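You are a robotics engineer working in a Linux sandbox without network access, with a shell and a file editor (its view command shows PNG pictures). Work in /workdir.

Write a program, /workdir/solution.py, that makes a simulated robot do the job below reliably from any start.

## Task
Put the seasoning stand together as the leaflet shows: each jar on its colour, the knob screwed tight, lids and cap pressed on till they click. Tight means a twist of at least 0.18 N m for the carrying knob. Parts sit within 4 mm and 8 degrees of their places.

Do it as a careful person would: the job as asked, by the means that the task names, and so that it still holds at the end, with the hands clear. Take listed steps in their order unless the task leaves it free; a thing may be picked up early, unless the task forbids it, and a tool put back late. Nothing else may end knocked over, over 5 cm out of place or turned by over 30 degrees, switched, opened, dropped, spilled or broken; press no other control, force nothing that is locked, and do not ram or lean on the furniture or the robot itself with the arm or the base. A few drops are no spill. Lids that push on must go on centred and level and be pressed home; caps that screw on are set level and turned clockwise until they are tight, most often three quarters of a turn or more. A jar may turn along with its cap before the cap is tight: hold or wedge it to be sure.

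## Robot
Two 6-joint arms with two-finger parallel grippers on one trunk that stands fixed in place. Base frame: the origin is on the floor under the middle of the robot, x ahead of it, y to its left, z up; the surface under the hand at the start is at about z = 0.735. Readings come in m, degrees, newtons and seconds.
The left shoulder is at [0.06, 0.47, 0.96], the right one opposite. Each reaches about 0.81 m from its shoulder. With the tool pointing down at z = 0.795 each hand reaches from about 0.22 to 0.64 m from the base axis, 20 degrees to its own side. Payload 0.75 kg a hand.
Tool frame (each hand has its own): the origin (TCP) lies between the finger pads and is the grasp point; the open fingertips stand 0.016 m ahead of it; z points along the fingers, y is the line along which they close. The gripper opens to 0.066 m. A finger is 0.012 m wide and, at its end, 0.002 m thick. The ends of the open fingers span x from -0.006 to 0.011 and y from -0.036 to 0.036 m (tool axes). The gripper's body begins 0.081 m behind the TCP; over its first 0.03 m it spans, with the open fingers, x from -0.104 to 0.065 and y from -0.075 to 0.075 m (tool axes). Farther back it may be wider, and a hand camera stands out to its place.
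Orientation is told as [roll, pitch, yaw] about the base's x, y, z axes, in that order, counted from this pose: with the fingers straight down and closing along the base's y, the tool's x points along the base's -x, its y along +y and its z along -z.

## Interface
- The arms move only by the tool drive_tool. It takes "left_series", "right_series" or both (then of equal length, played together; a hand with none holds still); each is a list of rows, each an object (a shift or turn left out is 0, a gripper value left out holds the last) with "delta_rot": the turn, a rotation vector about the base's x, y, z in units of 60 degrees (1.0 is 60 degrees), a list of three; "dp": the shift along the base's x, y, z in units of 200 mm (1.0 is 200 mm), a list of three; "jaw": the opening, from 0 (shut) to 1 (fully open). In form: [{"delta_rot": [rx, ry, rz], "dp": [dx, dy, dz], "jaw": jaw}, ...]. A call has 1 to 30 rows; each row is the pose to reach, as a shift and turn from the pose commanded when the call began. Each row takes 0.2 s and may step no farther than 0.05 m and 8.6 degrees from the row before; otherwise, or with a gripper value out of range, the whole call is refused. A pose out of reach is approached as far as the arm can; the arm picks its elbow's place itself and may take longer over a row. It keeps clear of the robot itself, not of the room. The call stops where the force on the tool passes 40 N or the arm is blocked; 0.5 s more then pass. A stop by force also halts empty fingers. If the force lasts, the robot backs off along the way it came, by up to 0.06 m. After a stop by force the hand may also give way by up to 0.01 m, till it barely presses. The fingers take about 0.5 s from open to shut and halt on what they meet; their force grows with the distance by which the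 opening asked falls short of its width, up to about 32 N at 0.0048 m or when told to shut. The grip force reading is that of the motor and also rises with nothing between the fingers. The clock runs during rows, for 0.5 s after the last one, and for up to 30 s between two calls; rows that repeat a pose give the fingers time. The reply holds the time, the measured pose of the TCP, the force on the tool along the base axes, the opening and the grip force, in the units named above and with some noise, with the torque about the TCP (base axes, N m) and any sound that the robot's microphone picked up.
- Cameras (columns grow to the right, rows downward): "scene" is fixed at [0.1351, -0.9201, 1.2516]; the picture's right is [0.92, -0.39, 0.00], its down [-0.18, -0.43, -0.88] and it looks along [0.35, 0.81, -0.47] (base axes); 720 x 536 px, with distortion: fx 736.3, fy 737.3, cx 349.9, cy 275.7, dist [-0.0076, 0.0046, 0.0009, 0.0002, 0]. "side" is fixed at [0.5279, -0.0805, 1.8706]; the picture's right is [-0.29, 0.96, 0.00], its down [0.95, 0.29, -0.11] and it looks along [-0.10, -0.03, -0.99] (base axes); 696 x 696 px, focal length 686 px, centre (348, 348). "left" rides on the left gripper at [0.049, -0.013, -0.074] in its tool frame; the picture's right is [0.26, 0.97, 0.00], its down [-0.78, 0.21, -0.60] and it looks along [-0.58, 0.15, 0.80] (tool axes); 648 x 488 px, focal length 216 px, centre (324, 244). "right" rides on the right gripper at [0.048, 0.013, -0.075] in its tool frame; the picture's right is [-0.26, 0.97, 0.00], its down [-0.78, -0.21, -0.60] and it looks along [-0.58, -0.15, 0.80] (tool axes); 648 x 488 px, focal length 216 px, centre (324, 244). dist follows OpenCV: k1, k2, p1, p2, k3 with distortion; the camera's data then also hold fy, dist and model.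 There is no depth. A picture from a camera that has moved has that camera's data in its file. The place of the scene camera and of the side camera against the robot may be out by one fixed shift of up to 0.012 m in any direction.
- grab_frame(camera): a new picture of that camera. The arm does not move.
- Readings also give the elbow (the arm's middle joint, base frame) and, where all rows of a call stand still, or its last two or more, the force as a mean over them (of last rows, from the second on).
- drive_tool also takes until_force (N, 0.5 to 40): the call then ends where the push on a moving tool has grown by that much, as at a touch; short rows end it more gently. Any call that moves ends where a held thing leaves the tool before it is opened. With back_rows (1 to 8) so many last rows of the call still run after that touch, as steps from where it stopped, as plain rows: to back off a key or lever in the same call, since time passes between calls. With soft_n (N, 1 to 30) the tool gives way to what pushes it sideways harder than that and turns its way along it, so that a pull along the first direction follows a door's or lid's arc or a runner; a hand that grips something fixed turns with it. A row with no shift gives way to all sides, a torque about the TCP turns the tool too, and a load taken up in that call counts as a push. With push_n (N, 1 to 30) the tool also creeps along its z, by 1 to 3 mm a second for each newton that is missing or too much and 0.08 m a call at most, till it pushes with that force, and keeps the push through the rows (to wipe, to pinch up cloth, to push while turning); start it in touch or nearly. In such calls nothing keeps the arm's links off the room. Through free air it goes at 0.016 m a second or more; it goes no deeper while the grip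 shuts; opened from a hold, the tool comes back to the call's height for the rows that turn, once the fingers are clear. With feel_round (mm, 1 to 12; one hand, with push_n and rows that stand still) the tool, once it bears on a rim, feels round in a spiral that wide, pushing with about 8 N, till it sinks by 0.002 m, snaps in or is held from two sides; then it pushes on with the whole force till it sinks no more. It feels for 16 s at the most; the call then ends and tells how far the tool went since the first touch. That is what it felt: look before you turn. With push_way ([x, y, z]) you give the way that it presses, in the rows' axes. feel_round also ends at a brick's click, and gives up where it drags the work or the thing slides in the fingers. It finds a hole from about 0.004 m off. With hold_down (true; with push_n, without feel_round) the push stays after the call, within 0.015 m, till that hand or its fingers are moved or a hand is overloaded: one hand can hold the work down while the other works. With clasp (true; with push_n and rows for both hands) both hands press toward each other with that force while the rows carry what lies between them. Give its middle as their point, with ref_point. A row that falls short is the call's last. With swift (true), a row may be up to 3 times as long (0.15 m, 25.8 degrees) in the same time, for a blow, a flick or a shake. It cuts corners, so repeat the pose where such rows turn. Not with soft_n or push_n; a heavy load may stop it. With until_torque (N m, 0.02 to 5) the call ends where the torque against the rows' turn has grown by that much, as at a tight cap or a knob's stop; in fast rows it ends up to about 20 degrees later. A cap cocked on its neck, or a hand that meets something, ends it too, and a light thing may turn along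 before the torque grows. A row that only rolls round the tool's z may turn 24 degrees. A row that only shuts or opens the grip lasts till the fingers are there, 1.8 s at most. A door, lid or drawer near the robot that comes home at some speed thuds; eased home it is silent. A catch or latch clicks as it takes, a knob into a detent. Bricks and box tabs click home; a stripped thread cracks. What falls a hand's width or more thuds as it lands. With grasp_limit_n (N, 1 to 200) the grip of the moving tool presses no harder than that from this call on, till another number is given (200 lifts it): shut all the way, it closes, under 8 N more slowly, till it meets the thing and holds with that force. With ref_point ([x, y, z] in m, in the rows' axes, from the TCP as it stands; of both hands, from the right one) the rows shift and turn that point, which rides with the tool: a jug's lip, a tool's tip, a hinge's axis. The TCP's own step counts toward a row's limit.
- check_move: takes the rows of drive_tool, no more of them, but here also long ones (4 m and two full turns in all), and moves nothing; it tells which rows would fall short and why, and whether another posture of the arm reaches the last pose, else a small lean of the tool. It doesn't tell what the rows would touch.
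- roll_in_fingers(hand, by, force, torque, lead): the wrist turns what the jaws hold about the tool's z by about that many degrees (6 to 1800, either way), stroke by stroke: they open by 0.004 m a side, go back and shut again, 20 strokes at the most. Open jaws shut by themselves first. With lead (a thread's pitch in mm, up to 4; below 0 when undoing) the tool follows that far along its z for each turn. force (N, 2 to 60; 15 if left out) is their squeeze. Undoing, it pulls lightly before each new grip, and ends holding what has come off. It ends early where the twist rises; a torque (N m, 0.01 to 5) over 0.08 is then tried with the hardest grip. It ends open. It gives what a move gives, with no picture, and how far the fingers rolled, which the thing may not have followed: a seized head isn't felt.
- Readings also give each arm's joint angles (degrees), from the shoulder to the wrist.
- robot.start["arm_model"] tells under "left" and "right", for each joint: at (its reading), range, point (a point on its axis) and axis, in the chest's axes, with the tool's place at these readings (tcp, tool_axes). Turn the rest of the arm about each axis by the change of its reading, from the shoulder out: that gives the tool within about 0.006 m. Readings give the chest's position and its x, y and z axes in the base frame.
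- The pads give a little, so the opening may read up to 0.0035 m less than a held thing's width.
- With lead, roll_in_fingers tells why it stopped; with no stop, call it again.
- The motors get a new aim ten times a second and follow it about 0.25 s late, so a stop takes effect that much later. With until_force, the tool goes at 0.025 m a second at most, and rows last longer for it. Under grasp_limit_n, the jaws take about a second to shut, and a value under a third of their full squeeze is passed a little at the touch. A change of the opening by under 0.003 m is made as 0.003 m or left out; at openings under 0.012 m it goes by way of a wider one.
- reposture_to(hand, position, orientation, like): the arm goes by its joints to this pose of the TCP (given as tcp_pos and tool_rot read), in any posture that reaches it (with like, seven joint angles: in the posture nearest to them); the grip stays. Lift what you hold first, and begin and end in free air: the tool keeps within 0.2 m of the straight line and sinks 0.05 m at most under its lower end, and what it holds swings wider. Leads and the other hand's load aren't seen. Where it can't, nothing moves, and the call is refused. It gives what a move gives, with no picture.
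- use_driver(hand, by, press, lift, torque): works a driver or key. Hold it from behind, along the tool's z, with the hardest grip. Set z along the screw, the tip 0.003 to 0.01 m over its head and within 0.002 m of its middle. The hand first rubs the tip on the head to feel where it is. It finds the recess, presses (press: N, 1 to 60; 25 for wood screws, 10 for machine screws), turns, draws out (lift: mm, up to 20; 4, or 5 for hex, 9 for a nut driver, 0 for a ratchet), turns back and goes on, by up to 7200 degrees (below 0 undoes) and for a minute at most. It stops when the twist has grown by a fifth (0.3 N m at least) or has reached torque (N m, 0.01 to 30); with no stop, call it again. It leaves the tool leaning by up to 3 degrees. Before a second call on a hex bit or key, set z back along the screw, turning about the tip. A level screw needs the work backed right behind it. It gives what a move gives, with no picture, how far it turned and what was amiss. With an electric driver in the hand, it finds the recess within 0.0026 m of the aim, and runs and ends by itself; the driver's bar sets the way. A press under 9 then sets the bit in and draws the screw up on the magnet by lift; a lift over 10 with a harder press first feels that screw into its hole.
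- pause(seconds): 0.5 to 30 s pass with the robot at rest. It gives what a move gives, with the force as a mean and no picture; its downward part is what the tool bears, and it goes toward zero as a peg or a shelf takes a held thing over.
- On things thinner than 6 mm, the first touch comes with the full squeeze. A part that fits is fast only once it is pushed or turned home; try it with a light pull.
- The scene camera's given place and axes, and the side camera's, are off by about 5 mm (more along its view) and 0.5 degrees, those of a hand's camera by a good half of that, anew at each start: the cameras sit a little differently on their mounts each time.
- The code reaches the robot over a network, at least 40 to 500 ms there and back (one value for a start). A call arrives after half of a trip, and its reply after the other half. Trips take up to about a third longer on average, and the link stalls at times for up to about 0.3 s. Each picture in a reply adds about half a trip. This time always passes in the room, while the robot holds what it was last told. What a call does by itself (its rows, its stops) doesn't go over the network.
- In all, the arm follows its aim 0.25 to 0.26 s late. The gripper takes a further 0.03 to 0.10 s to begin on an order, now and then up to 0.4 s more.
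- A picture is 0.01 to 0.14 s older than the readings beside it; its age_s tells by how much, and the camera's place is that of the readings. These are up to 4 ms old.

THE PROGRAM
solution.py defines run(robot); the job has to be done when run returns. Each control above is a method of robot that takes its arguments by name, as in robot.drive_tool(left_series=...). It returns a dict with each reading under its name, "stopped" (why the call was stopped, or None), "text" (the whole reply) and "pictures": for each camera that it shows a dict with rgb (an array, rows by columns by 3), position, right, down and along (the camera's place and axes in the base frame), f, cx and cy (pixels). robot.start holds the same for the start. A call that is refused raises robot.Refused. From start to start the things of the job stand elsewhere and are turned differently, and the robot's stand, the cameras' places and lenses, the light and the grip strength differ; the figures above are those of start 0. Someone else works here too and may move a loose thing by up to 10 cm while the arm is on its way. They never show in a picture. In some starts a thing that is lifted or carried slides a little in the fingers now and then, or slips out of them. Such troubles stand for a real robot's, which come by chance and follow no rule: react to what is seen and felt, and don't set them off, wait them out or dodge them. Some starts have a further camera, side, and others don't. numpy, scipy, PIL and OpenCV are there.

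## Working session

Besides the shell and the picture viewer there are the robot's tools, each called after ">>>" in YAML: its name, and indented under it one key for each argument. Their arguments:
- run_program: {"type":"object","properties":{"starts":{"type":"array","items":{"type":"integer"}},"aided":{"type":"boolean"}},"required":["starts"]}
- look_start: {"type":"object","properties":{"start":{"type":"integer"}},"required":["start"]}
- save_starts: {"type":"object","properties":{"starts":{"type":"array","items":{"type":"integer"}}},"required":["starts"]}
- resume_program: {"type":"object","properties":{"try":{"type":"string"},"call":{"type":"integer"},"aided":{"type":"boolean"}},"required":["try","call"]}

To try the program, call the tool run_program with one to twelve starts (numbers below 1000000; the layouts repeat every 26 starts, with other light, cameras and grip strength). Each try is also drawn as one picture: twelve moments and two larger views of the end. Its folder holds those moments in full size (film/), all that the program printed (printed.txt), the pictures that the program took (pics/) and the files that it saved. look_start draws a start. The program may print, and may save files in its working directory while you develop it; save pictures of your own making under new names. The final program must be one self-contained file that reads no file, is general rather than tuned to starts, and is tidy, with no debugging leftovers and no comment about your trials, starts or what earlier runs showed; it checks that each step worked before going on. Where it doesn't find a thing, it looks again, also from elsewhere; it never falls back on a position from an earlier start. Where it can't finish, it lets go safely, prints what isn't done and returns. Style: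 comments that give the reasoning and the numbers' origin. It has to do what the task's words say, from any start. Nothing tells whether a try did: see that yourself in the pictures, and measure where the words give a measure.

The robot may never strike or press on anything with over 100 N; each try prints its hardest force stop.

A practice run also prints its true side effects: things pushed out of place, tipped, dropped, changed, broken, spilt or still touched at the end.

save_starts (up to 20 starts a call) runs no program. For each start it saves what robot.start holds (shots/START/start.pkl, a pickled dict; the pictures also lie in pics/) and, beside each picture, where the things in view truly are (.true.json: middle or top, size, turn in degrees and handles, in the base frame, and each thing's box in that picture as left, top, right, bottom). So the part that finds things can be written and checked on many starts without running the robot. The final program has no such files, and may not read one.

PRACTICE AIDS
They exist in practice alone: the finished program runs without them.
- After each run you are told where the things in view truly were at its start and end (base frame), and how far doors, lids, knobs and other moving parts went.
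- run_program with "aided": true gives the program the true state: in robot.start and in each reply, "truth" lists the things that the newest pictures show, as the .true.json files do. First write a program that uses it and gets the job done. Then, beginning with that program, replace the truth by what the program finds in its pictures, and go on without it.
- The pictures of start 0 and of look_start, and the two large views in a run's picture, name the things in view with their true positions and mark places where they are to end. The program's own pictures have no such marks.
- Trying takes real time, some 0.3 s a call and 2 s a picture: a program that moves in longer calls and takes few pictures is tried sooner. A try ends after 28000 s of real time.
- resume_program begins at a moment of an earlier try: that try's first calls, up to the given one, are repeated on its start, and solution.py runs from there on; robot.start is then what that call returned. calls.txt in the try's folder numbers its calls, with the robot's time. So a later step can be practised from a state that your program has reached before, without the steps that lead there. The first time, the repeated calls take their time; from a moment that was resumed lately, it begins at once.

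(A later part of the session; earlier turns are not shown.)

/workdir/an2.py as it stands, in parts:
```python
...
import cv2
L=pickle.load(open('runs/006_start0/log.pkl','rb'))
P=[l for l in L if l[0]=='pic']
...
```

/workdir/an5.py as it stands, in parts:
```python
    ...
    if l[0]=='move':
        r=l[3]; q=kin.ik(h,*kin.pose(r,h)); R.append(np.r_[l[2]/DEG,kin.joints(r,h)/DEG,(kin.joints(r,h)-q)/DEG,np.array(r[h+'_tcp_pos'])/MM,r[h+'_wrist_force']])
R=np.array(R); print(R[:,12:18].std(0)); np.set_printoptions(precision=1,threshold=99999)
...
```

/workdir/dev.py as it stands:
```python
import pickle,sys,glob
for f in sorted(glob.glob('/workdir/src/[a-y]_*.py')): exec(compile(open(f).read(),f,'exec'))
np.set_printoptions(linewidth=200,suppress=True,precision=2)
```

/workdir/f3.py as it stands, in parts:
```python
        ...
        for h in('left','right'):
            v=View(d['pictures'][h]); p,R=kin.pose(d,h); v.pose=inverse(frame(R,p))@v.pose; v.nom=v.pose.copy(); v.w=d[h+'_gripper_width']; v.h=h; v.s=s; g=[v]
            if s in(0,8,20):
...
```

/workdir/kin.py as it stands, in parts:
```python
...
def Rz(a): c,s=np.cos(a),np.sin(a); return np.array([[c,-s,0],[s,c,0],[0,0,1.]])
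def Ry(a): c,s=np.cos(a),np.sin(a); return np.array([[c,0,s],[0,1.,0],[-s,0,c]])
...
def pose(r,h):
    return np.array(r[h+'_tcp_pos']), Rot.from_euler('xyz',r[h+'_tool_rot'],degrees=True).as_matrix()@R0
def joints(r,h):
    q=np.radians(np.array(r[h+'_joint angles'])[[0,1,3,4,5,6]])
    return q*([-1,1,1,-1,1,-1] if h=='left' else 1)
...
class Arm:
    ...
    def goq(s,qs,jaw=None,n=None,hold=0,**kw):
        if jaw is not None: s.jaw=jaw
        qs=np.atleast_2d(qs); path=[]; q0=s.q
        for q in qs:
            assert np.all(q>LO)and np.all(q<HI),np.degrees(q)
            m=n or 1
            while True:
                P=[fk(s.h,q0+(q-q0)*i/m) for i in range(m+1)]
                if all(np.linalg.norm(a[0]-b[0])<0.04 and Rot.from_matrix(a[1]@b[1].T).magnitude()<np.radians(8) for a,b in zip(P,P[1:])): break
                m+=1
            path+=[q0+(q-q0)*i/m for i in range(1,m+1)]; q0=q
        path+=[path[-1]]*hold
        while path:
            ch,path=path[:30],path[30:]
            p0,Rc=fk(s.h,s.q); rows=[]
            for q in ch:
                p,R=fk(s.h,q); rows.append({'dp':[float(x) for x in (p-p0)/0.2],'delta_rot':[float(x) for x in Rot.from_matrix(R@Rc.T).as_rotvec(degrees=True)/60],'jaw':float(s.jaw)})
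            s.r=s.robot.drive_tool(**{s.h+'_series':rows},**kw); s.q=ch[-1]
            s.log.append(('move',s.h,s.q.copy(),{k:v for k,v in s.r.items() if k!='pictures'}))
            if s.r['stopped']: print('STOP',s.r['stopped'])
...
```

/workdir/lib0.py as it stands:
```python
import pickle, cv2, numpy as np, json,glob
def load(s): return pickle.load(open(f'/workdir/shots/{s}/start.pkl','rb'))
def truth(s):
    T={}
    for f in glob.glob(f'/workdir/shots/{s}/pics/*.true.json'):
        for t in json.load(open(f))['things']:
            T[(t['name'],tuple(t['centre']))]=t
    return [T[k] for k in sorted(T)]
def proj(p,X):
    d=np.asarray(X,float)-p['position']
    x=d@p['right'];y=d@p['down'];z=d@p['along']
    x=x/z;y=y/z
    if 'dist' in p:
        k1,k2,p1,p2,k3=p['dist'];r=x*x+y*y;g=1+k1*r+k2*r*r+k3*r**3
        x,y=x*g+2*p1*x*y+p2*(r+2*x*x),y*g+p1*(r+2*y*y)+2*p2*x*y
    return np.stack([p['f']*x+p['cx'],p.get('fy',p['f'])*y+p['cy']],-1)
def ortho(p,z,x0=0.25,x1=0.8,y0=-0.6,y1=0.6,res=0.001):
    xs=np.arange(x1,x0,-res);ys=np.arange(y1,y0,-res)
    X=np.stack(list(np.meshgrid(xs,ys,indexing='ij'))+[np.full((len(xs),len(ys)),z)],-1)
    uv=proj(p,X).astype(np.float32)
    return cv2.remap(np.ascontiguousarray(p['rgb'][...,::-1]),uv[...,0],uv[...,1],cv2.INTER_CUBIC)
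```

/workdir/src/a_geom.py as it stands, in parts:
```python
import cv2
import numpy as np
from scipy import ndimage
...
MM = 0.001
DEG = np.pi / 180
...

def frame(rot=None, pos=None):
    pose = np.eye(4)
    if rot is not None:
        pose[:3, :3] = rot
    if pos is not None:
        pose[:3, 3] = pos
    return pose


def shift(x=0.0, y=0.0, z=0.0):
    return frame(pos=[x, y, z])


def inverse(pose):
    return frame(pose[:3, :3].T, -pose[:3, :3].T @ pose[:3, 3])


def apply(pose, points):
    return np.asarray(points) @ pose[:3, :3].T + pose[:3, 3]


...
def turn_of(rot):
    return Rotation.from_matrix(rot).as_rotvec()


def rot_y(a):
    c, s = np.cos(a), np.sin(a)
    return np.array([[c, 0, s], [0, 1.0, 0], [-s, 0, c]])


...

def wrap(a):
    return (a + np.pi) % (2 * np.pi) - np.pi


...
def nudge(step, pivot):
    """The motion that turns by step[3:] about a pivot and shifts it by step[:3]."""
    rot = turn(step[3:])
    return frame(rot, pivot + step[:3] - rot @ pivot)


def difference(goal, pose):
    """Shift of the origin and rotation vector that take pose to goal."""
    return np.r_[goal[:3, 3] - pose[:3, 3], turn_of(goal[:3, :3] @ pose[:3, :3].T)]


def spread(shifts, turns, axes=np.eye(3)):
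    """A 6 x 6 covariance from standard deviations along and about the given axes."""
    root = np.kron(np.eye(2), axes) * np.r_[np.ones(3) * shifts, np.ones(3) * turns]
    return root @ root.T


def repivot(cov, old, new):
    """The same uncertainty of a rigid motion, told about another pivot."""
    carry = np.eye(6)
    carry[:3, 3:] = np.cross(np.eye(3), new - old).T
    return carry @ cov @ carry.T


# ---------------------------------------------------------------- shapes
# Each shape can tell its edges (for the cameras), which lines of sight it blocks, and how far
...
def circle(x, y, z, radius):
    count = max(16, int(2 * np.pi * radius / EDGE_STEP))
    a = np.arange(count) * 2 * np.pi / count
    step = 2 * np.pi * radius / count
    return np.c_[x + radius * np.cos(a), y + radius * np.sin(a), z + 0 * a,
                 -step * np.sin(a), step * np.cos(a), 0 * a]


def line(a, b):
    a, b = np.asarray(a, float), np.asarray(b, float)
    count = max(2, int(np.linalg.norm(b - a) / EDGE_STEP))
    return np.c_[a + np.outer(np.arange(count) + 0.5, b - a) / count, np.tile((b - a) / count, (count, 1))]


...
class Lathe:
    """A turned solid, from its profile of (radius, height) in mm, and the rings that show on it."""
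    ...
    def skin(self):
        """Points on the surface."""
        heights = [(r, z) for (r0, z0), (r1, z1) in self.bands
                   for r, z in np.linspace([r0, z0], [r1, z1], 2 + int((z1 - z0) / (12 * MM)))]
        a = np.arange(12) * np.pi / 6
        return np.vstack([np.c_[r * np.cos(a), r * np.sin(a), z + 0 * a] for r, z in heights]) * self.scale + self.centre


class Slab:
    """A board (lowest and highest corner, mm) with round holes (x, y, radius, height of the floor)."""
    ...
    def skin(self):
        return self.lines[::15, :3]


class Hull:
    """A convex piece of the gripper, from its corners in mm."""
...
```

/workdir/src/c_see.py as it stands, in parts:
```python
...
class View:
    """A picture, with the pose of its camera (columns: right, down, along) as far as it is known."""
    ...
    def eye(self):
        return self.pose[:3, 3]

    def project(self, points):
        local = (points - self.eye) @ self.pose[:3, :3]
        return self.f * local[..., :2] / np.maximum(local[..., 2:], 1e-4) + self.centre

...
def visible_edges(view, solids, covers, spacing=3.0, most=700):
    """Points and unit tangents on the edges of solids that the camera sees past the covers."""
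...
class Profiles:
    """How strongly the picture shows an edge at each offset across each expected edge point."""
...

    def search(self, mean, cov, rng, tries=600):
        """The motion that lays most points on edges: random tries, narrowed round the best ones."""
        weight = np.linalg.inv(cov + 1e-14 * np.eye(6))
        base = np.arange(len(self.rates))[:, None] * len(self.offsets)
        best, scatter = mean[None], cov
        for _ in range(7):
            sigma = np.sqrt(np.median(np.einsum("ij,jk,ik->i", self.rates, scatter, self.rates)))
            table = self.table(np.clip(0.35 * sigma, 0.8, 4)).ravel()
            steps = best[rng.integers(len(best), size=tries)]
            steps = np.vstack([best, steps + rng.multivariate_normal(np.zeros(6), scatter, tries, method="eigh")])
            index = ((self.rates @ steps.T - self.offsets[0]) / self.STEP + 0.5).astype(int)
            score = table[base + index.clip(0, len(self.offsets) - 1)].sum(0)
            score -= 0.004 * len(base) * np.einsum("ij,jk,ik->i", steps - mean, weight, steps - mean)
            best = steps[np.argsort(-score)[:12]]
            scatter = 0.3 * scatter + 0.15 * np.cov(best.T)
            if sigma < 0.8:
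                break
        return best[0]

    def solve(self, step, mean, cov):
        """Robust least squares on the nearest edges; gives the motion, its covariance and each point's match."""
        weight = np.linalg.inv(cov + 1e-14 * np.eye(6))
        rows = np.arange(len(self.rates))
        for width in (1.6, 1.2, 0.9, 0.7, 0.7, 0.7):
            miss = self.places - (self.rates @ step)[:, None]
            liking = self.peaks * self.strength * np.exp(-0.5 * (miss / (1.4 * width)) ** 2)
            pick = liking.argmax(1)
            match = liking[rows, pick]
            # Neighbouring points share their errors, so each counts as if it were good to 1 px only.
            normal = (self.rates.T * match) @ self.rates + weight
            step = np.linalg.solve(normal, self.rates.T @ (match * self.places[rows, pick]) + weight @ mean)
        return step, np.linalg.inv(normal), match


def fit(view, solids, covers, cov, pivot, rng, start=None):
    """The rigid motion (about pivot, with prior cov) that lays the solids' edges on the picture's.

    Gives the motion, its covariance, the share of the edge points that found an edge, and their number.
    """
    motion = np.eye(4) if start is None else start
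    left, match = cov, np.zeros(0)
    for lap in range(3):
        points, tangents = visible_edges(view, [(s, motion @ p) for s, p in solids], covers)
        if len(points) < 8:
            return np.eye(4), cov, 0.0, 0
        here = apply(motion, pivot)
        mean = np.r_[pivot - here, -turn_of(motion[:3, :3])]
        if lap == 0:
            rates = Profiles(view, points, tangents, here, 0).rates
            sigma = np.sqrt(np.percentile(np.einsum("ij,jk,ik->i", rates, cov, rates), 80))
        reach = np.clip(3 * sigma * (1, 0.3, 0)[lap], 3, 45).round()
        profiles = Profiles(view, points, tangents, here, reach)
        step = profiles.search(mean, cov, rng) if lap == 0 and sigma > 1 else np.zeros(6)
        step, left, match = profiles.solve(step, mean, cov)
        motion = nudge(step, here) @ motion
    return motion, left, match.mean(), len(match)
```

```bash
cd /workdir && cat > src/b_parts.py <<'EOF'


# ---------------------------------------------------------------- the kit and the gripper
# Sizes are in mm, measured on the parts. A turned part has its origin in the middle of its foot.
# The bench (mat, base and what is fixed to them) has its origin under the stud, on top of the mat.

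MAT_TOP, TABLE_TOP = 0.745, 0.735
CORNERS = [(-1, -1), (-1, 1), (1, -1), (1, 1)]
WELLS = {name: (35 * sx, 56 * sy) for name, (sx, sy) in zip(("sugar", "chilli", "pickle", "peanut"), CORNERS)}
SPOON_HOLES = [(35 * sx, 108 * sy) for sx, sy in CORNERS]
POT_HOLE = (-46, 0)
COLLARS = [(-37, 254.7 + 60 * k) for k in (-1, 0, 1, 2)]
RAILS = (112.9, 284.7, 16)
BASE_TOP, FLOOR, PLATE_FOOT, PLATE_TOP, STUD_TOP = 19.5, 10, 49.5, 54.5, 67.2


class Wire:
    """Edges with nothing behind them."""

    def __init__(self, rows):
        self.rows = np.vstack(rows)

    def edges(self, eye):
        return self.rows

    def blocks(self, points, eye, skin):
        return np.zeros(len(points), bool)


def drum(radius, low, high, bore=0):
    return Lathe([(radius, low), (radius, high)], [(r, z) for r in (radius, bore) if r for z in (low, high)])


class Kind:
    """What a camera sees of a part, what it is to keep clear of, and its height."""

    def __init__(self, seen, solid=None, height=0):
        self.seen, self.solid, self.height = seen, solid or seen, height * MM
        self.skin = np.vstack([shape.skin() for shape in self.solid])
        self.middle = (self.skin.min(0) + self.skin.max(0)) / 2
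        self.reach = np.linalg.norm(self.skin - self.middle, axis=1).max()


MAT = Slab([-86.9, -416.3, -10], [195, 418.7, 0], foot=False)
BASE = Slab([-70, -125, 0], [70, 125, BASE_TOP],
            [(*at, 25.7, FLOOR) for at in WELLS.values()] + [(*at, 6.7, FLOOR) for at in SPOON_HOLES]
            + [(*POT_HOLE, 13.75, FLOOR)], [(*at, 18.9, FLOOR) for at in WELLS.values()])
STUD = Lathe([(3, BASE_TOP), (3, STUD_TOP)], [(3, STUD_TOP)])
FIXED = [MAT, BASE, STUD] + [Lathe([(12, 0), (12, 15.5)], [(12, 0), (12, 15.5)], at) for at in COLLARS]
BENCH = Kind(FIXED + [Wire([line([0.195, -0.4, 0.0145], [0.195, 0.4, 0.0145])])],
             FIXED + [Slab([195, -416, -10], [207, 418, 14.5])])
PLATE = Kind([Slab([-70, -125, 0], [70, 125, 5], [(*at, 26.5, 0) for at in WELLS.values()]
                   + [(*at, 7.6, 0) for at in SPOON_HOLES] + [(*POT_HOLE, 14.6, 0), (0, 0, 3.5, 0)])], height=5)
SPACER = Kind([drum(11, 0, 30, 3.5)], height=30)
KNOB = Kind([Lathe([(10.9, 0), (10.9, 18), (7.8, 30), (7.8, 64), (16.8, 69.5), (16.8, 86.2), (14.2, 90)],
                   [(10.9, 0), (10.9, 18), (16.8, 69.5), (16.8, 86.2), (14.2, 90)])], height=90)
# The glass hardly shows, so a jar is measured by its contents.
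JAR = Kind([drum(22.5, 4.2, 55)], [drum(25, 0, 70)], height=70)
LID = Kind([Lathe([(28, 0), (28, 9.6), (7.1, 9.6), (7.1, 23), (1, 25)], [(28, 9.6), (7.1, 9.6), (7.1, 23)])], height=25)
POT = Kind([Lathe([(12.75, 0), (12.75, 60.3), (11.35, 60.3), (11.35, 68.5)],
                  [(12.75, 0), (12.75, 60.3), (11.35, 68.5)])], height=70)
CAP = Kind([Lathe([(15, 0), (15, 17), (13, 19)], [(15, 0), (15, 17), (13, 19)])], height=19)
BOWL = Wire([[[-3 * MM, 12.9 * MM * np.cos(a), (86.5 + 17.2 * np.sin(a)) * MM, 0, -MM * np.sin(a), MM * np.cos(a)]
              for a in np.linspace(-1, np.pi + 1, 80)]])
SPOON = Kind([Lathe([(6, 0), (6, 69)], [(6, 0)]), BOWL],
             [drum(6, 0, 70), Lathe([(6, 70), (13, 80), (13, 93), (6, 104)], [], squash=0.3)], height=104)

# A finger's cross-sections in the tool frame: z, lowest and highest x, and how far its inner and
# outer face lie outside half the opening.
FINGER = np.array([[15.4, -1.5, 8.4, 0, 1.8], [-38.6, -21, 19.3, 5.5, 26.1],
                   [-50, -26, 31, 6.6, 30], [-78, -26, 26, 0, 30]])
# Balls (x, y, z, radius) round the rail, the hand camera, the block opposite it, and the wrist.
BODY = np.array([(x, y, -91, 14) for x in (-10, 10) for y in range(-63, 64, 18)]
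                + [(x, y, -84, 15) for x in (32, 50) for y in (-14, 14)]
                + [(x, y, -120, 22) for x in (-87, -62, -35) for y in (-8, 8)]
                + [(0, 0, z, 40) for z in (-128, -160, -200)], float)


def finger_corners(sections, width, side):
    return [(x, side * (width / 2 / MM + y), z) for z, x0, x1, y0, y1 in sections for x in (x0, x1) for y in (y0, y1)]


def finger_hulls(width):
    return [Hull(finger_corners(FINGER[k:k + n], width, side)) for k, n in ((0, 2), (1, 3)) for side in (-1, 1)]


def finger_edges(width):
    """The sharp edges of both fingers; they show the camera where it sits on the hand."""
    def at(x, z, out=0.0):
        return np.array([x, width / 2 / MM + 0.52 + 0.102 * (10 - z) + out, z]) * MM
    near, far, notch = at(8.4, 15.4), at(-1.5, 15.4), at(2.23, -2.22)
    rows = np.vstack([line(near, far), line(far, at(-26.5, -54)), line(near, at(20, -42)),
                      line(at(8.4, 15.4, 1.74), at(19.3, -38.6, 20.6)), line(notch, at(-17.1, -56.2)),
                      line(notch, at(11.7, -48.8)), line(at(-17.1, -56.2), at(15, -56.2))])
    return Wire([rows, rows * [1, -1, 1, 1, -1, 1]])


def hand_balls(width):
    """Points on the fingers and balls round the rest of the hand (x, y, z, radius in m).

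    The farther from the fingertips, the more each is grown: the hand's tilt is less sure than its place.
    """
    heights = np.array([15.4, 12, 8, 4, 0, -5, -11, -18, -25, -32, -39, -50, -62, -75])
    sections = np.array([np.interp(-heights, -FINGER[:, 0], column) for column in FINGER.T]).T
    middles = [(z, (x0 + x1) / 2, (x0 + x1) / 2, y0, y1) for z, x0, x1, y0, y1 in sections]
    points = np.unique([p for side in (-1, 1) for p in finger_corners([*sections, *middles], width, side)], axis=0)
    balls = np.vstack([np.c_[points, np.zeros(len(points))], BODY])
    balls[:, 3] += 0.03 * (15.4 - balls[:, 2])
    return balls * MM
EOF
cat > src/d_arm.py <<'EOF'


# ---------------------------------------------------------------- the arms
# Link lengths follow from robot.start["arm_model"]. Joint angles are counted alike for both arms:
# the tool's axes are Rz(q1) Ry(q2 + q3) Rz(q4) Ry(q5) Rz(q6).

SHOULDERS = {"left": np.array([0.06, 0.47, 0.96]), "right": np.array([0.06, -0.47, 0.96])}
UPPER_ARM, CRANK, FOREARM, HAND = 0.30594, np.arctan2(0.06, 0.3), 0.3, 0.1997
# Inside the joints' ranges, short of the straight elbow and the straight wrist, where small
# shifts of the tool take large turns of the joints.
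LOWEST = np.array([-150, -95, 24, -80, 14, -160]) * DEG
HIGHEST = np.array([150, 66, 165, 80, 121, 160]) * DEG
# How far friction makes each joint trail its aim.
SLACK = np.array([0.3, 0.8, 0.25, 0.15, 0.2, 0.4]) * DEG
FINGERS_DOWN = np.diag([-1.0, 1, -1])
FULLY_OPEN = 0.066


def spin(angles, i, j):
    rots = np.zeros(np.shape(angles) + (3, 3)) + np.eye(3)
    rots[..., i, i] = rots[..., j, j] = np.cos(angles)
    rots[..., j, i] = np.sin(angles)
    rots[..., i, j] = -np.sin(angles)
    return rots


def rot_y(angles):
    return spin(angles, 2, 0)


def rot_z(angles):
    return spin(angles, 0, 1)


def links(side, q):
    """The tool's pose, and a point on each joint's axis and its direction; q may be a stack."""
    waist = rot_z(q[..., 0])
    fore = waist @ rot_y(q[..., 1] + q[..., 2])
    rolled = fore @ rot_z(q[..., 3])
    tool = rolled @ rot_y(q[..., 4]) @ rot_z(q[..., 5])
    elbow = SHOULDERS[side] + UPPER_ARM * (waist @ rot_y(q[..., 1] + CRANK))[..., 2]
    wrist, shoulder = elbow + FOREARM * fore[..., 2], SHOULDERS[side] + 0 * elbow
    return (frame(tool, wrist + HAND * tool[..., 2]), np.stack([shoulder, shoulder, elbow, wrist, wrist, wrist], -2),
            np.stack([waist[..., 2], waist[..., 1], waist[..., 1], fore[..., 2], rolled[..., 1], tool[..., 2]], -2))


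def forward(side, q):
    return links(side, q)[0]


def jacobian(side, q):
    tool, points, axes = links(side, q)
    return np.c_[np.cross(axes, tool[:3, 3] - points), axes].T


def backward(side, poses):
    """The joint angles (elbow up) for a pose or a stack of them; the elbow is straight where it is too far."""
    way = poses[..., :3, 3] - HAND * poses[..., :3, 2] - SHOULDERS[side]
    cosine = (((way ** 2).sum(-1) - UPPER_ARM ** 2 - FOREARM ** 2) / (2 * UPPER_ARM * FOREARM)).clip(-1, 1)
    bend, waist = np.arccos(cosine), np.arctan2(way[..., 1], way[..., 0])
    lean = (np.arctan2(np.hypot(way[..., 0], way[..., 1]), way[..., 2])
            - np.arctan2(FOREARM * np.sin(bend), UPPER_ARM + FOREARM * cosine))
    m = np.swapaxes(rot_z(waist) @ rot_y(lean + bend), -1, -2) @ poses[..., :3, :3]
    return np.stack([waist, lean - CRANK, bend + CRANK, np.arctan2(m[..., 1, 2], m[..., 0, 2]),
                     np.arccos(m[..., 2, 2].clip(-1, 1)), np.arctan2(m[..., 2, 1], -m[..., 2, 0])], -1)


def leeway(q):
    """How far the joint nearest to its limit is from it."""
    return np.minimum(q - LOWEST, HIGHEST - q).min(-1)


def pointing(position, bearing, tilt, roll=0.0):
    """A tool pose with the fingers tilted from straight down toward a bearing."""
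    return frame(rot_z(bearing) @ rot_y(np.pi - tilt) @ rot_z(roll), position)


class Arm:
    """One arm: its readings, its aim, and how its true pose differs from the readings."""
    # The errors: joint offsets, joint gains, sag of three joints, a part that changes with the
    # posture, the shoulder's shift and turn, and the tool's shift.
    DOUBT = np.r_[[3.5 * DEG] * 6, [0.012] * 6, [0.7 * DEG] * 3, [0.25 * DEG] * 6, [4 * MM] * 3, [0.4 * DEG] * 3,
                  [2 * MM] * 3]
    LOCAL = slice(15, 21)

    def __init__(self, robot, side):
        self.robot, self.side = robot, side
        self.errors = np.zeros(len(self.DOUBT))
        self.read(robot.start)
        self.aim, self.opening, self.held, self.looked_from = self.q, FULLY_OPEN, None, self.q

    def read(self, reply):
        side = self.side
        rot = Rotation.from_euler("xyz", reply[side + "_tool_rot"], degrees=True).as_matrix() @ FINGERS_DOWN
        q = np.array(reply[side + "_joint angles"])[[0, 1, 3, 4, 5, 6]] * DEG
        self.q = q * [-1, 1, 1, -1, 1, -1] if side == "left" else q
        self.refine(frame(rot, reply[side + "_tcp_pos"]), 0.06 * DEG)
        self.width, self.force = reply[side + "_gripper_width"], np.array(reply[side + "_wrist_force"])
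        self.reply = reply

    def refine(self, pose, turn_doubt):
        """Joint readings are good to 0.05 degrees only; the tool's pose, good to 0.15 mm, sharpens them."""
        rates = jacobian(self.side, self.q) * 0.05 * DEG
        gain = rates.T @ np.linalg.inv(rates @ rates.T + spread(0.15 * MM, turn_doubt))
        self.q = self.q + 0.05 * DEG * gain @ difference(pose, forward(self.side, self.q))

    def joint_errors(self, q):
        """How each of the first 21 errors turns each joint."""
        sag = np.zeros((6, 3))
        sag[[1, 2, 4], [0, 1, 2]] = np.sin([q[1] + CRANK, q[1] + q[2], q[1] + q[2] + q[4]])
        return np.c_[np.eye(6), np.diag(q - [0, 0.4, 1, 0, 1.2, 0]), sag, np.eye(6)]

    def true_pose(self, q=None):
        q = self.q if q is None else q
        return (nudge(self.errors[21:27], SHOULDERS[self.side])
                @ forward(self.side, q + self.joint_errors(q) @ self.errors[:21]) @ shift(*self.errors[27:]))

    def true_rates(self, pivot):
        """How each error shifts and turns the tool, told about a pivot."""
        terms, pose = self.joint_errors(self.q), self.true_pose()
        by_joints = jacobian(self.side, self.q + terms @ self.errors[:21]) @ terms
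        return np.c_[carry(pose[:3, 3], pivot) @ by_joints, carry(SHOULDERS[self.side], pivot),
                     np.vstack([pose[:3, :3], np.zeros((3, 3))])]

    def joints_for(self, poses):
        """The readings at which the tool truly has a pose, or each of a stack of poses."""
        q = backward(self.side, inverse(nudge(self.errors[21:27], SHOULDERS[self.side])) @ poses
                     @ shift(*-self.errors[27:]))
        flat = q.reshape(-1, 6)
        e, read = self.errors, flat
        for _ in range(2):
            sag = np.zeros_like(flat)
            sag[:, [1, 2, 4]] = e[12:15] * np.sin(np.c_[read[:, 1] + CRANK, read[:, 1:3].sum(1), read[:, [1, 2, 4]].sum(1)])
            read = flat - e[:6] - e[6:12] * (read - [0, 0.4, 1, 0, 1.2, 0]) - sag - e[self.LOCAL]
        return read.reshape(q.shape)

    def drive(self, aims, pressing=False, **options):
        """Send the motors through a list of aims. Gives why the robot stopped, or None."""
        for first in range(0, len(aims), 30):
            part, start, was = np.array(aims[first:first + 30]), forward(self.side, self.aim), self.q
            steps = [difference(pose, start) for pose in forward(self.side, part)]
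            rows = [{"dp": (step[:3] / 0.2).tolist(), "delta_rot": (step[3:] / (60 * DEG)).tolist(),
                     "jaw": float(self.opening / FULLY_OPEN)} for step in steps]
            self.read(self.robot.drive_tool(**{self.side + "_series": rows}, **options))
            if self.reply["stopped"]:
                self.aim = self.q
                return self.reply["stopped"]
            self.aim = part[-1]
        if not pressing:
            # A free joint is within its slack of its aim. This takes out the arm's sag as well.
            self.aim = np.clip(self.aim, self.q - SLACK, self.q + SLACK)
        return None

    def follow(self, path, **options):
        """Take the joints through a list of postures, each aimed beyond by its slack."""
        path = np.array(path)
        steps = np.diff(np.vstack([self.q, path]), axis=0)
        lead, aims = self.aim - self.q, []
        for q, step in zip(path, steps):
            lead = np.clip(lead + step * SLACK / (0.05 * DEG), -SLACK, SLACK)
            aims.append(q + lead)
        return self.drive(aims, **options)

    def grip(self, opening, **options):
        self.opening = float(np.clip(opening, 0, FULLY_OPEN))
        return self.drive([self.aim] * 2, pressing=True, **options)
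EOF
cat > src/e_world.py <<'EOF'


# ---------------------------------------------------------------- what the robot knows

class Thing:
    """A part. Its pose is told in the base frame, or in the tool frame while a hand holds it."""

    def __init__(self, name, kind, slot):
        self.name, self.kind, self.slot = name, kind, slot
        self.place, self.holder, self.fitted = None, None, False

    @property
    def pose(self):
        return self.holder.true_pose() @ self.place if self.holder else self.place

    @property
    def middle(self):
        return apply(self.pose, self.kind.middle)

    def seen(self):
        pose = self.pose
        return [(shape, pose) for shape in self.kind.seen]


class World:
    """One Kalman filter over both arms' errors and every part's pose, fed by the hand cameras.

    A part's error is a shift of its middle and a turn, along its own axes.
    """

    def __init__(self, robot):
        self.robot, self.rng = robot, np.random.default_rng(0)
        self.arms = [Arm(robot, side) for side in ("left", "right")]
        self.left, self.right = self.arms
        size = len(Arm.DOUBT)
        self.left.slot, self.right.slot = np.arange(size), np.arange(size) + size
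        self.cov, self.things = np.diag(np.tile(Arm.DOUBT ** 2, 2)), []
        self.bench = self.add("bench", BENCH)
        for arm in self.arms:
            self.seat_camera(arm, View(robot.start["pictures"][arm.side]))

    def add(self, name, kind):
        self.things.append(Thing(name, kind, np.arange(6) + len(self.cov)))
        self.cov = np.pad(self.cov, (0, 6))
        return self.things[-1]

    def known(self):
        return [thing for thing in self.things if thing.place is not None]

    def seat_camera(self, arm, view):
        """The camera sits a few mm off its given place on the hand; the fingers in its picture tell where."""
        view.pose = arm.given_mount = inverse(forward(arm.side, arm.q)) @ view.pose
        fingers = [(finger_edges(arm.width), np.eye(4))]
        for shifts in (3.5 * MM, 1 * MM):
            found = fit(view, fingers, [], spread(shifts, 0.2 * DEG), view.eye, self.rng)
            view.pose = inverse(found.motion) @ view.pose
        arm.mount = view.pose

    def put(self, thing, pose, cov, holder=None):
        """Start afresh with a pose in the base frame and its covariance along the base's axes."""
        thing.holder, thing.place = holder, inverse(holder.true_pose()) @ pose if holder else pose
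        self.cov[thing.slot], self.cov[:, thing.slot] = 0, 0
        self.doubt(thing, cov)

    def doubt(self, thing, cov):
        axes = np.kron(np.eye(2), thing.pose[:3, :3])
        self.cov[np.ix_(thing.slot, thing.slot)] += axes.T @ cov @ axes

    def rates(self, thing, pivot):
        """How the errors shift and turn a part about a pivot."""
        rates = np.zeros((6, len(self.cov)))
        rates[:, thing.slot] = carry(thing.middle, pivot) @ np.kron(np.eye(2), thing.pose[:3, :3])
        if thing.holder:
            rates[:, thing.holder.slot] = thing.holder.true_rates(pivot)
        return rates

    def update(self, rates, weight, pull):
        """Take in a measurement of rates @ errors, given as its weight and its weighted value."""
        link = self.cov @ rates.T
        damp = np.linalg.inv(np.eye(len(weight)) + weight @ rates @ link)
        step = link @ damp @ pull
        self.cov = self.cov - link @ damp @ weight @ link.T
        self.cov = (self.cov + self.cov.T) / 2
        for arm in self.arms:
            arm.errors = arm.errors + step[arm.slot]
        for thing in self.known():
            thing.place = thing.place @ nudge(step[thing.slot], thing.kind.middle)

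    def age(self, arm):
        """The part of the joints' errors that goes with the posture fades as the arm moves on."""
        kept = np.exp(-0.5 * (np.linalg.norm(arm.q - arm.looked_from) / (20 * DEG)) ** 2) * 0.99
        local = arm.slot[Arm.LOCAL]
        self.cov[local] *= kept
        self.cov[:, local] *= kept
        self.cov[local, local] += (1 - kept ** 2) * Arm.DOUBT[Arm.LOCAL] ** 2
        arm.errors[Arm.LOCAL] *= kept
        arm.looked_from = arm.q

    def picture(self, arm):
        view = View(self.robot.grab_frame(camera=arm.side)["pictures"][arm.side])
        arm.refine(view.pose @ inverse(arm.given_mount), 0.02 * DEG)
        self.age(arm)
        view.arm, view.pose = arm, arm.true_pose() @ arm.mount
        view.fingers = [(hull, inverse(arm.mount)) for hull in finger_hulls(arm.width)]
        return view

    def covers(self, view, thing):
        """The camera's own fingers and the other parts, as far as they may stand in front of a part."""
        found = [(hull, view.pose @ pose) for hull, pose in view.fingers]
        way = thing.middle - view.eye
        for other in self.known():
            to = other.middle - view.eye
            aside = np.linalg.norm(to - way * np.clip(to @ way / (way @ way), 0, 1))
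            if other is not thing and aside < other.kind.reach + thing.kind.reach:
                found += other.seen()
        return found

    def measure(self, view, thing, least=0.5):
        """Fit a part's edges in a picture and, if at least that share of them is there, take the fit in."""
        pivot = view.eye if thing is self.bench else thing.middle
        rates = self.rates(thing, pivot)
        rates[:, view.arm.slot] -= view.arm.true_rates(pivot)
        floor = spread(0.15 * MM, 0.08 * DEG if thing.kind in (BENCH, PLATE) else 0.3 * DEG)
        found = fit(view, thing.seen(), self.covers(view, thing), 1.5 * rates @ self.cov @ rates.T + floor, pivot, self.rng)
        if found.share >= least:
            soften = np.linalg.inv(np.eye(6) + found.weight @ floor)
            self.update(rates, soften @ found.weight, soften @ found.pull)
            view.pose = view.arm.true_pose() @ view.arm.mount
        return found

    def look(self, arm, *things):
        """Take a picture, place the camera by the bench, and measure these parts. Gives the picture."""
        view = self.picture(arm)
        view.fits = {thing: self.measure(view, thing) for thing in (self.bench, *things)}
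        return view
EOF
python - <<'EOF'
import re
s=open('/workdir/src/a_geom.py').read()
s=s.replace('''def frame(rot=None, pos=None):
    pose = np.eye(4)
    if rot is not None:
        pose[:3, :3] = rot
    if pos is not None:
        pose[:3, 3] = pos
    return pose
''','''def frame(rot=np.eye(3), pos=(0, 0, 0)):
    """A pose, or a stack of poses."""
    pose = np.zeros(np.broadcast_shapes(np.shape(rot)[:-2], np.shape(pos)[:-1]) + (4, 4))
    pose[..., :3, :3], pose[..., :3, 3], pose[..., 3, 3] = rot, pos, 1
    return pose
''')
s=s.replace('''    return frame(pose[:3, :3].T, -pose[:3, :3].T @ pose[:3, 3])''','''    back = np.swapaxes(pose[..., :3, :3], -1, -2)
    return frame(back, -(back @ pose[..., :3, 3:])[..., 0])''')
s=s.replace('''    return np.asarray(points) @ pose[:3, :3].T + pose[:3, 3]''','''    moved = np.asarray(points) @ np.swapaxes(pose[..., :3, :3], -1, -2)
    return moved + (pose[..., None, :3, 3] if np.ndim(points) > 1 else pose[..., :3, 3])''')
i=s.index('def rot_y'); j=s.index('def wrap')
d=open('/workdir/src/d_arm.py').read(); a=d.index('def spin'); b=d.index('def links')
s=s[:i]+d[a:b]+s[j:]; open('/workdir/src/d_arm.py','w').write(d[:a]+d[b:])
i=s.index('def repivot'); j=s.index('# ---------------------------------------------------------------- shapes')
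s=s[:i]+'''def carry(old, new):
    """The matrix that takes a small motion told about one pivot to the same motion about another."""
    matrix = np.eye(6)
    matrix[:3, 3:] = np.cross(np.eye(3), new - old).T
    return matrix


'''+s[j:]
s=s.replace('import cv2\n','from collections import namedtuple\n\nimport cv2\n')
open('/workdir/src/a_geom.py','w').write(s)
s=open('/workdir/src/c_see.py').read()
s=s.replace('''gives the motion, its covariance and each point's match."""''','''gives the motion, the edges' weight and pull, and matches."""''')
s=s.replace('''            normal = (self.rates.T * match) @ self.rates + weight
            step = np.linalg.solve(normal, self.rates.T @ (match * self.places[rows, pick]) + weight @ mean)
        return step, np.linalg.inv(normal), match''','''            normal, pull = (self.rates.T * match) @ self.rates, self.rates.T @ (match * self.places[rows, pick])
            step = np.linalg.solve(normal + weight, pull + weight @ mean)
        return step, normal, pull - normal @ mean, match''')
i=s.index('def fit(')
s=s[:i]+'''# A fit: the motion, what the edges alone say of it (as a weight and a weighted value), the share of
# the edge points that found an edge, and their number.
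Fit = namedtuple("Fit", "motion weight pull share count")


def fit(view, solids, covers, cov, pivot, rng):
    """The rigid motion (about pivot, with prior cov) that lays the solids' edges on the picture's."""
    motion, wide = np.eye(4), cov
    for lap in range(5):
        points, tangents = visible_edges(view, [(s, motion @ p) for s, p in solids], covers)
        if len(points) < 8:
            return Fit(np.eye(4), np.zeros((6, 6)), np.zeros(6), 0.0, 0)
        here = apply(motion, pivot)
        mean = np.r_[pivot - here, -turn_of(motion[:3, :3])]
        rates = Profiles(view, points, tangents, here, 0).rates
        sigma = np.sqrt(np.percentile(np.einsum("ij,jk,ik->i", rates, wide, rates), 80))
        profiles = Profiles(view, points, tangents, here, np.clip(3 * sigma, 3, 45).round())
        step = profiles.search(mean, cov, wide, rng) if sigma > 1 else np.zeros(6)
        step, weight, pull, match = profiles.solve(step, mean, cov)
        motion, wide = nudge(step, here) @ motion, wide / 16
        if sigma < 1 and np.abs(rates @ step).mean() < 1:
            break
    return Fit(motion, weight, pull, match.mean(), len(match))
'''
s=s.replace('def search(self, mean, cov, rng, tries=600):','def search(self, mean, cov, scatter, rng, tries=600):').replace('best, scatter = mean[None], cov','best = np.zeros((1, 6))')
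open('/workdir/src/c_see.py','w').write(s)
EOF
export OMP_NUM_THREADS=1 OPENBLAS_NUM_THREADS=1
cat > t1.py <<'EOF'
from dev import *
import lib0
L=[l for l in pickle.load(open('runs/006_start0/log.pkl','rb')) if l[0]=='pic' and l[1]=='scene']
class R: start=lib0.load(0)
W=World(R); a=W.right
# replay 005 to calibrate the arm
class Rep:
    def grab_frame(s,camera): return {'pictures':{camera:s.p}}
W.robot=Rep(); W.put(W.bench,shift(0.48,-0.05,MAT_TOP),spread([10*MM,10*MM,0],[0,0,1*DEG]))
import time
for l in pickle.load(open('runs/005_start0/log.pkl','rb')):
    if l[0]=='pic' and l[1] in('left','right'):
        arm=getattr(W,l[1]); arm.read(l[3]); W.robot.p=l[2]; t=time.time(); v=W.look(arm); f=v.fits[W.bench]
        if l[4]=='rand': print(l[1],round(f.share,2),f.count,difference(inverse(f.motion)@v.pose,v.pose)/np.r_[[MM]*3,[DEG]*3],round(time.time()-t,2))
print(W.bench.place,a.errors/Arm.DOUBT)
ims=[]
for l in L:
    a.read(l[3]); v=View(l[2]); im=cv2.resize(v.rgb[...,::-1],None,fx=1.5,fy=1.5); B=hand_balls(a.width); P=apply(a.true_pose(),B[:,:3])
    for p,r in zip(P,B[:,3]): cv2.circle(im,tuple((v.project(p)*1.5).astype(int)),max(1,int(1.5*v.f*r/np.linalg.norm(p-v.eye))),(255,0,255),1)
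    ims.append(im[50:700,250:850])
cv2.imwrite('v/a.png',np.vstack([np.hstack(ims[i:i+3]) for i in (0,3)]))
EOF
python t1.py
```

```text
right 0.84 769 [-5.02 11.93  0.4  -0.74 -1.98  1.37] 0.23
right 0.85 937 [-0.96  0.   -0.75  0.03 -0.   -0.04] 0.1
right 0.89 885 [-0.81 -0.37 -0.68 -0.44 -0.22 -0.02] 0.08
right 0.84 895 [-0.38  1.    0.25  0.22 -0.01  0.06] 0.08
right 0.88 1018 [-0.41 -0.63 -0.64 -0.11 -0.05  0.02] 0.09
right 0.85 1042 [-0.75 -0.77 -0.3   0.   -0.23 -0.12] 0.1
right 0.86 984 [-0.51  0.65 -1.    0.08 -0.36 -0.03] 0.08
right 0.88 892 [ 0.14  0.11 -0.24 -0.11 -0.02  0.  ] 0.05
right 0.9 904 [ 1.26 -0.01  0.24 -0.08 -0.21 -0.06] 0.07
right 0.84 707 [-0.73 -0.34 -0.7   0.05  0.04 -0.15] 0.07
right 0.88 781 [-0.46 -0.35 -0.69  0.02 -0.05  0.  ] 0.07
right 0.86 873 [-0.37  0.18  0.01  0.09 -0.03 -0.11] 0.06
right 0.87 948 [-0.13 -0.51  0.67 -0.05  0.05  0.02] 0.08
right 0.9 954 [-0.25  0.38 -0.21 -0.15  0.01 -0.04] 0.08
right 0.87 719 [ 0.17 -0.31  1.11  0.08  0.13  0.05] 0.06
right 0.84 851 [ 0.1  -0.03  0.01 -0.2   0.05  0.09] 0.08
right 0.86 894 [ 0.53 -0.35  0.29 -0.09  0.07  0.06] 0.08
right 0.83 745 [-0.31 -0.02 -0.72 -0.05 -0.16 -0.11] 0.07
right 0.89 1045 [-0.4  -0.19  0.72 -0.03  0.13  0.01] 0.09
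right 0.87 973 [-0.79  0.34 -0.2  -0.12  0.03 -0.08] 0.09
right 0.9 640 [-0.22 -0.34 -0.84  0.    0.07 -0.  ] 0.06
right 0.85 923 [-0.5  -0.14  0.2   0.03 -0.07 -0.07] 0.08
left 0.86 1075 [-3.05 -5.78 -0.94  0.06 -2.87 -1.28] 0.29
left 0.84 937 [-1.09  1.08 -1.11  0.16  0.01  0.02] 0.08
left 0.88 696 [-0.81  0.   -0.7  -0.11  0.16 -0.06] 0.09
left 0.85 626 [-0.23  1.85  0.26 -0.27  0.06 -0.06] 0.07
left 0.87 697 [-0.82 -0.31 -0.24  0.04 -0.07  0.05] 0.08
left 0.88 992 [ 0.4  -0.26 -0.23  0.02 -0.07  0.02] 0.1
left 0.81 367 [-2.1  -4.76 -6.04 -0.07  0.16 -0.34] 0.05
left 0.84 557 [ 0.17  0.28  0.05 -0.01 -0.16 -0.05] 0.07
left 0.85 1024 [ 2.29  0.44  0.79  0.06  0.24 -0.14] 0.1
left 0.78 515 [ 0.19  0.12 -0.03  0.03  0.02  0.14] 0.05
left 0.88 853 [ 0.8   0.84  0.69 -0.04  0.15  0.02] 0.08
left 0.91 791 [-0.24 -0.28 -0.23  0.05 -0.06 -0.05] 0.04
left 0.82 719 [ 0.43  1.02 -0.12  0.08  0.05 -0.02] 0.07
left 0.84 910 [-0.94  0.6   1.62  0.31 -0.22 -0.03] 0.1
left 0.79 968 [-1.49 -0.62 -0.59  0.17 -0.19  0.14] 0.07
left 0.81 714 [-0.11  1.31 -0.02 -0.12  0.04  0.18] 0.07
left 0.82 693 [ 0.69  0.21 -0.24 -0.07 -0.06  0.05] 0.06
left 0.85 871 [ 0.42  1.03  0.04 -0.08  0.08 -0.08] 0.09
left 0.92 942 [ 0.01  0.13  0.85  0.09 -0.13  0.06] 0.09
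left 0.82 1044 [-0.07 -0.14 -0.57 -0.   -0.12 -0.08] 0.07
left 0.87 925 [ 0.53  0.54  0.6  -0.11  0.1  -0.03] 0.09
left 0.9 882 [-0.96  0.14  0.36 -0.01 -0.16 -0.  ] 0.09
[[ 1.   -0.    0.    0.49]
 [ 0.    1.    0.   -0.06]
 [ 0.    0.    1.    0.74]
 [ 0.    0.    0.    1.  ]] [ 0.17 -0.18  0.02 -0.65 -0.23 -0.    0.05  0.02 -0.01 -0.98  0.05 -0.24  0.01 -0.    0.04  0.2  -0.22  0.4  -0.27 -0.29  0.46 -0.03  0.65 -0.26 -0.54  0.64  0.03 -0.12  0.19  0.58]
```

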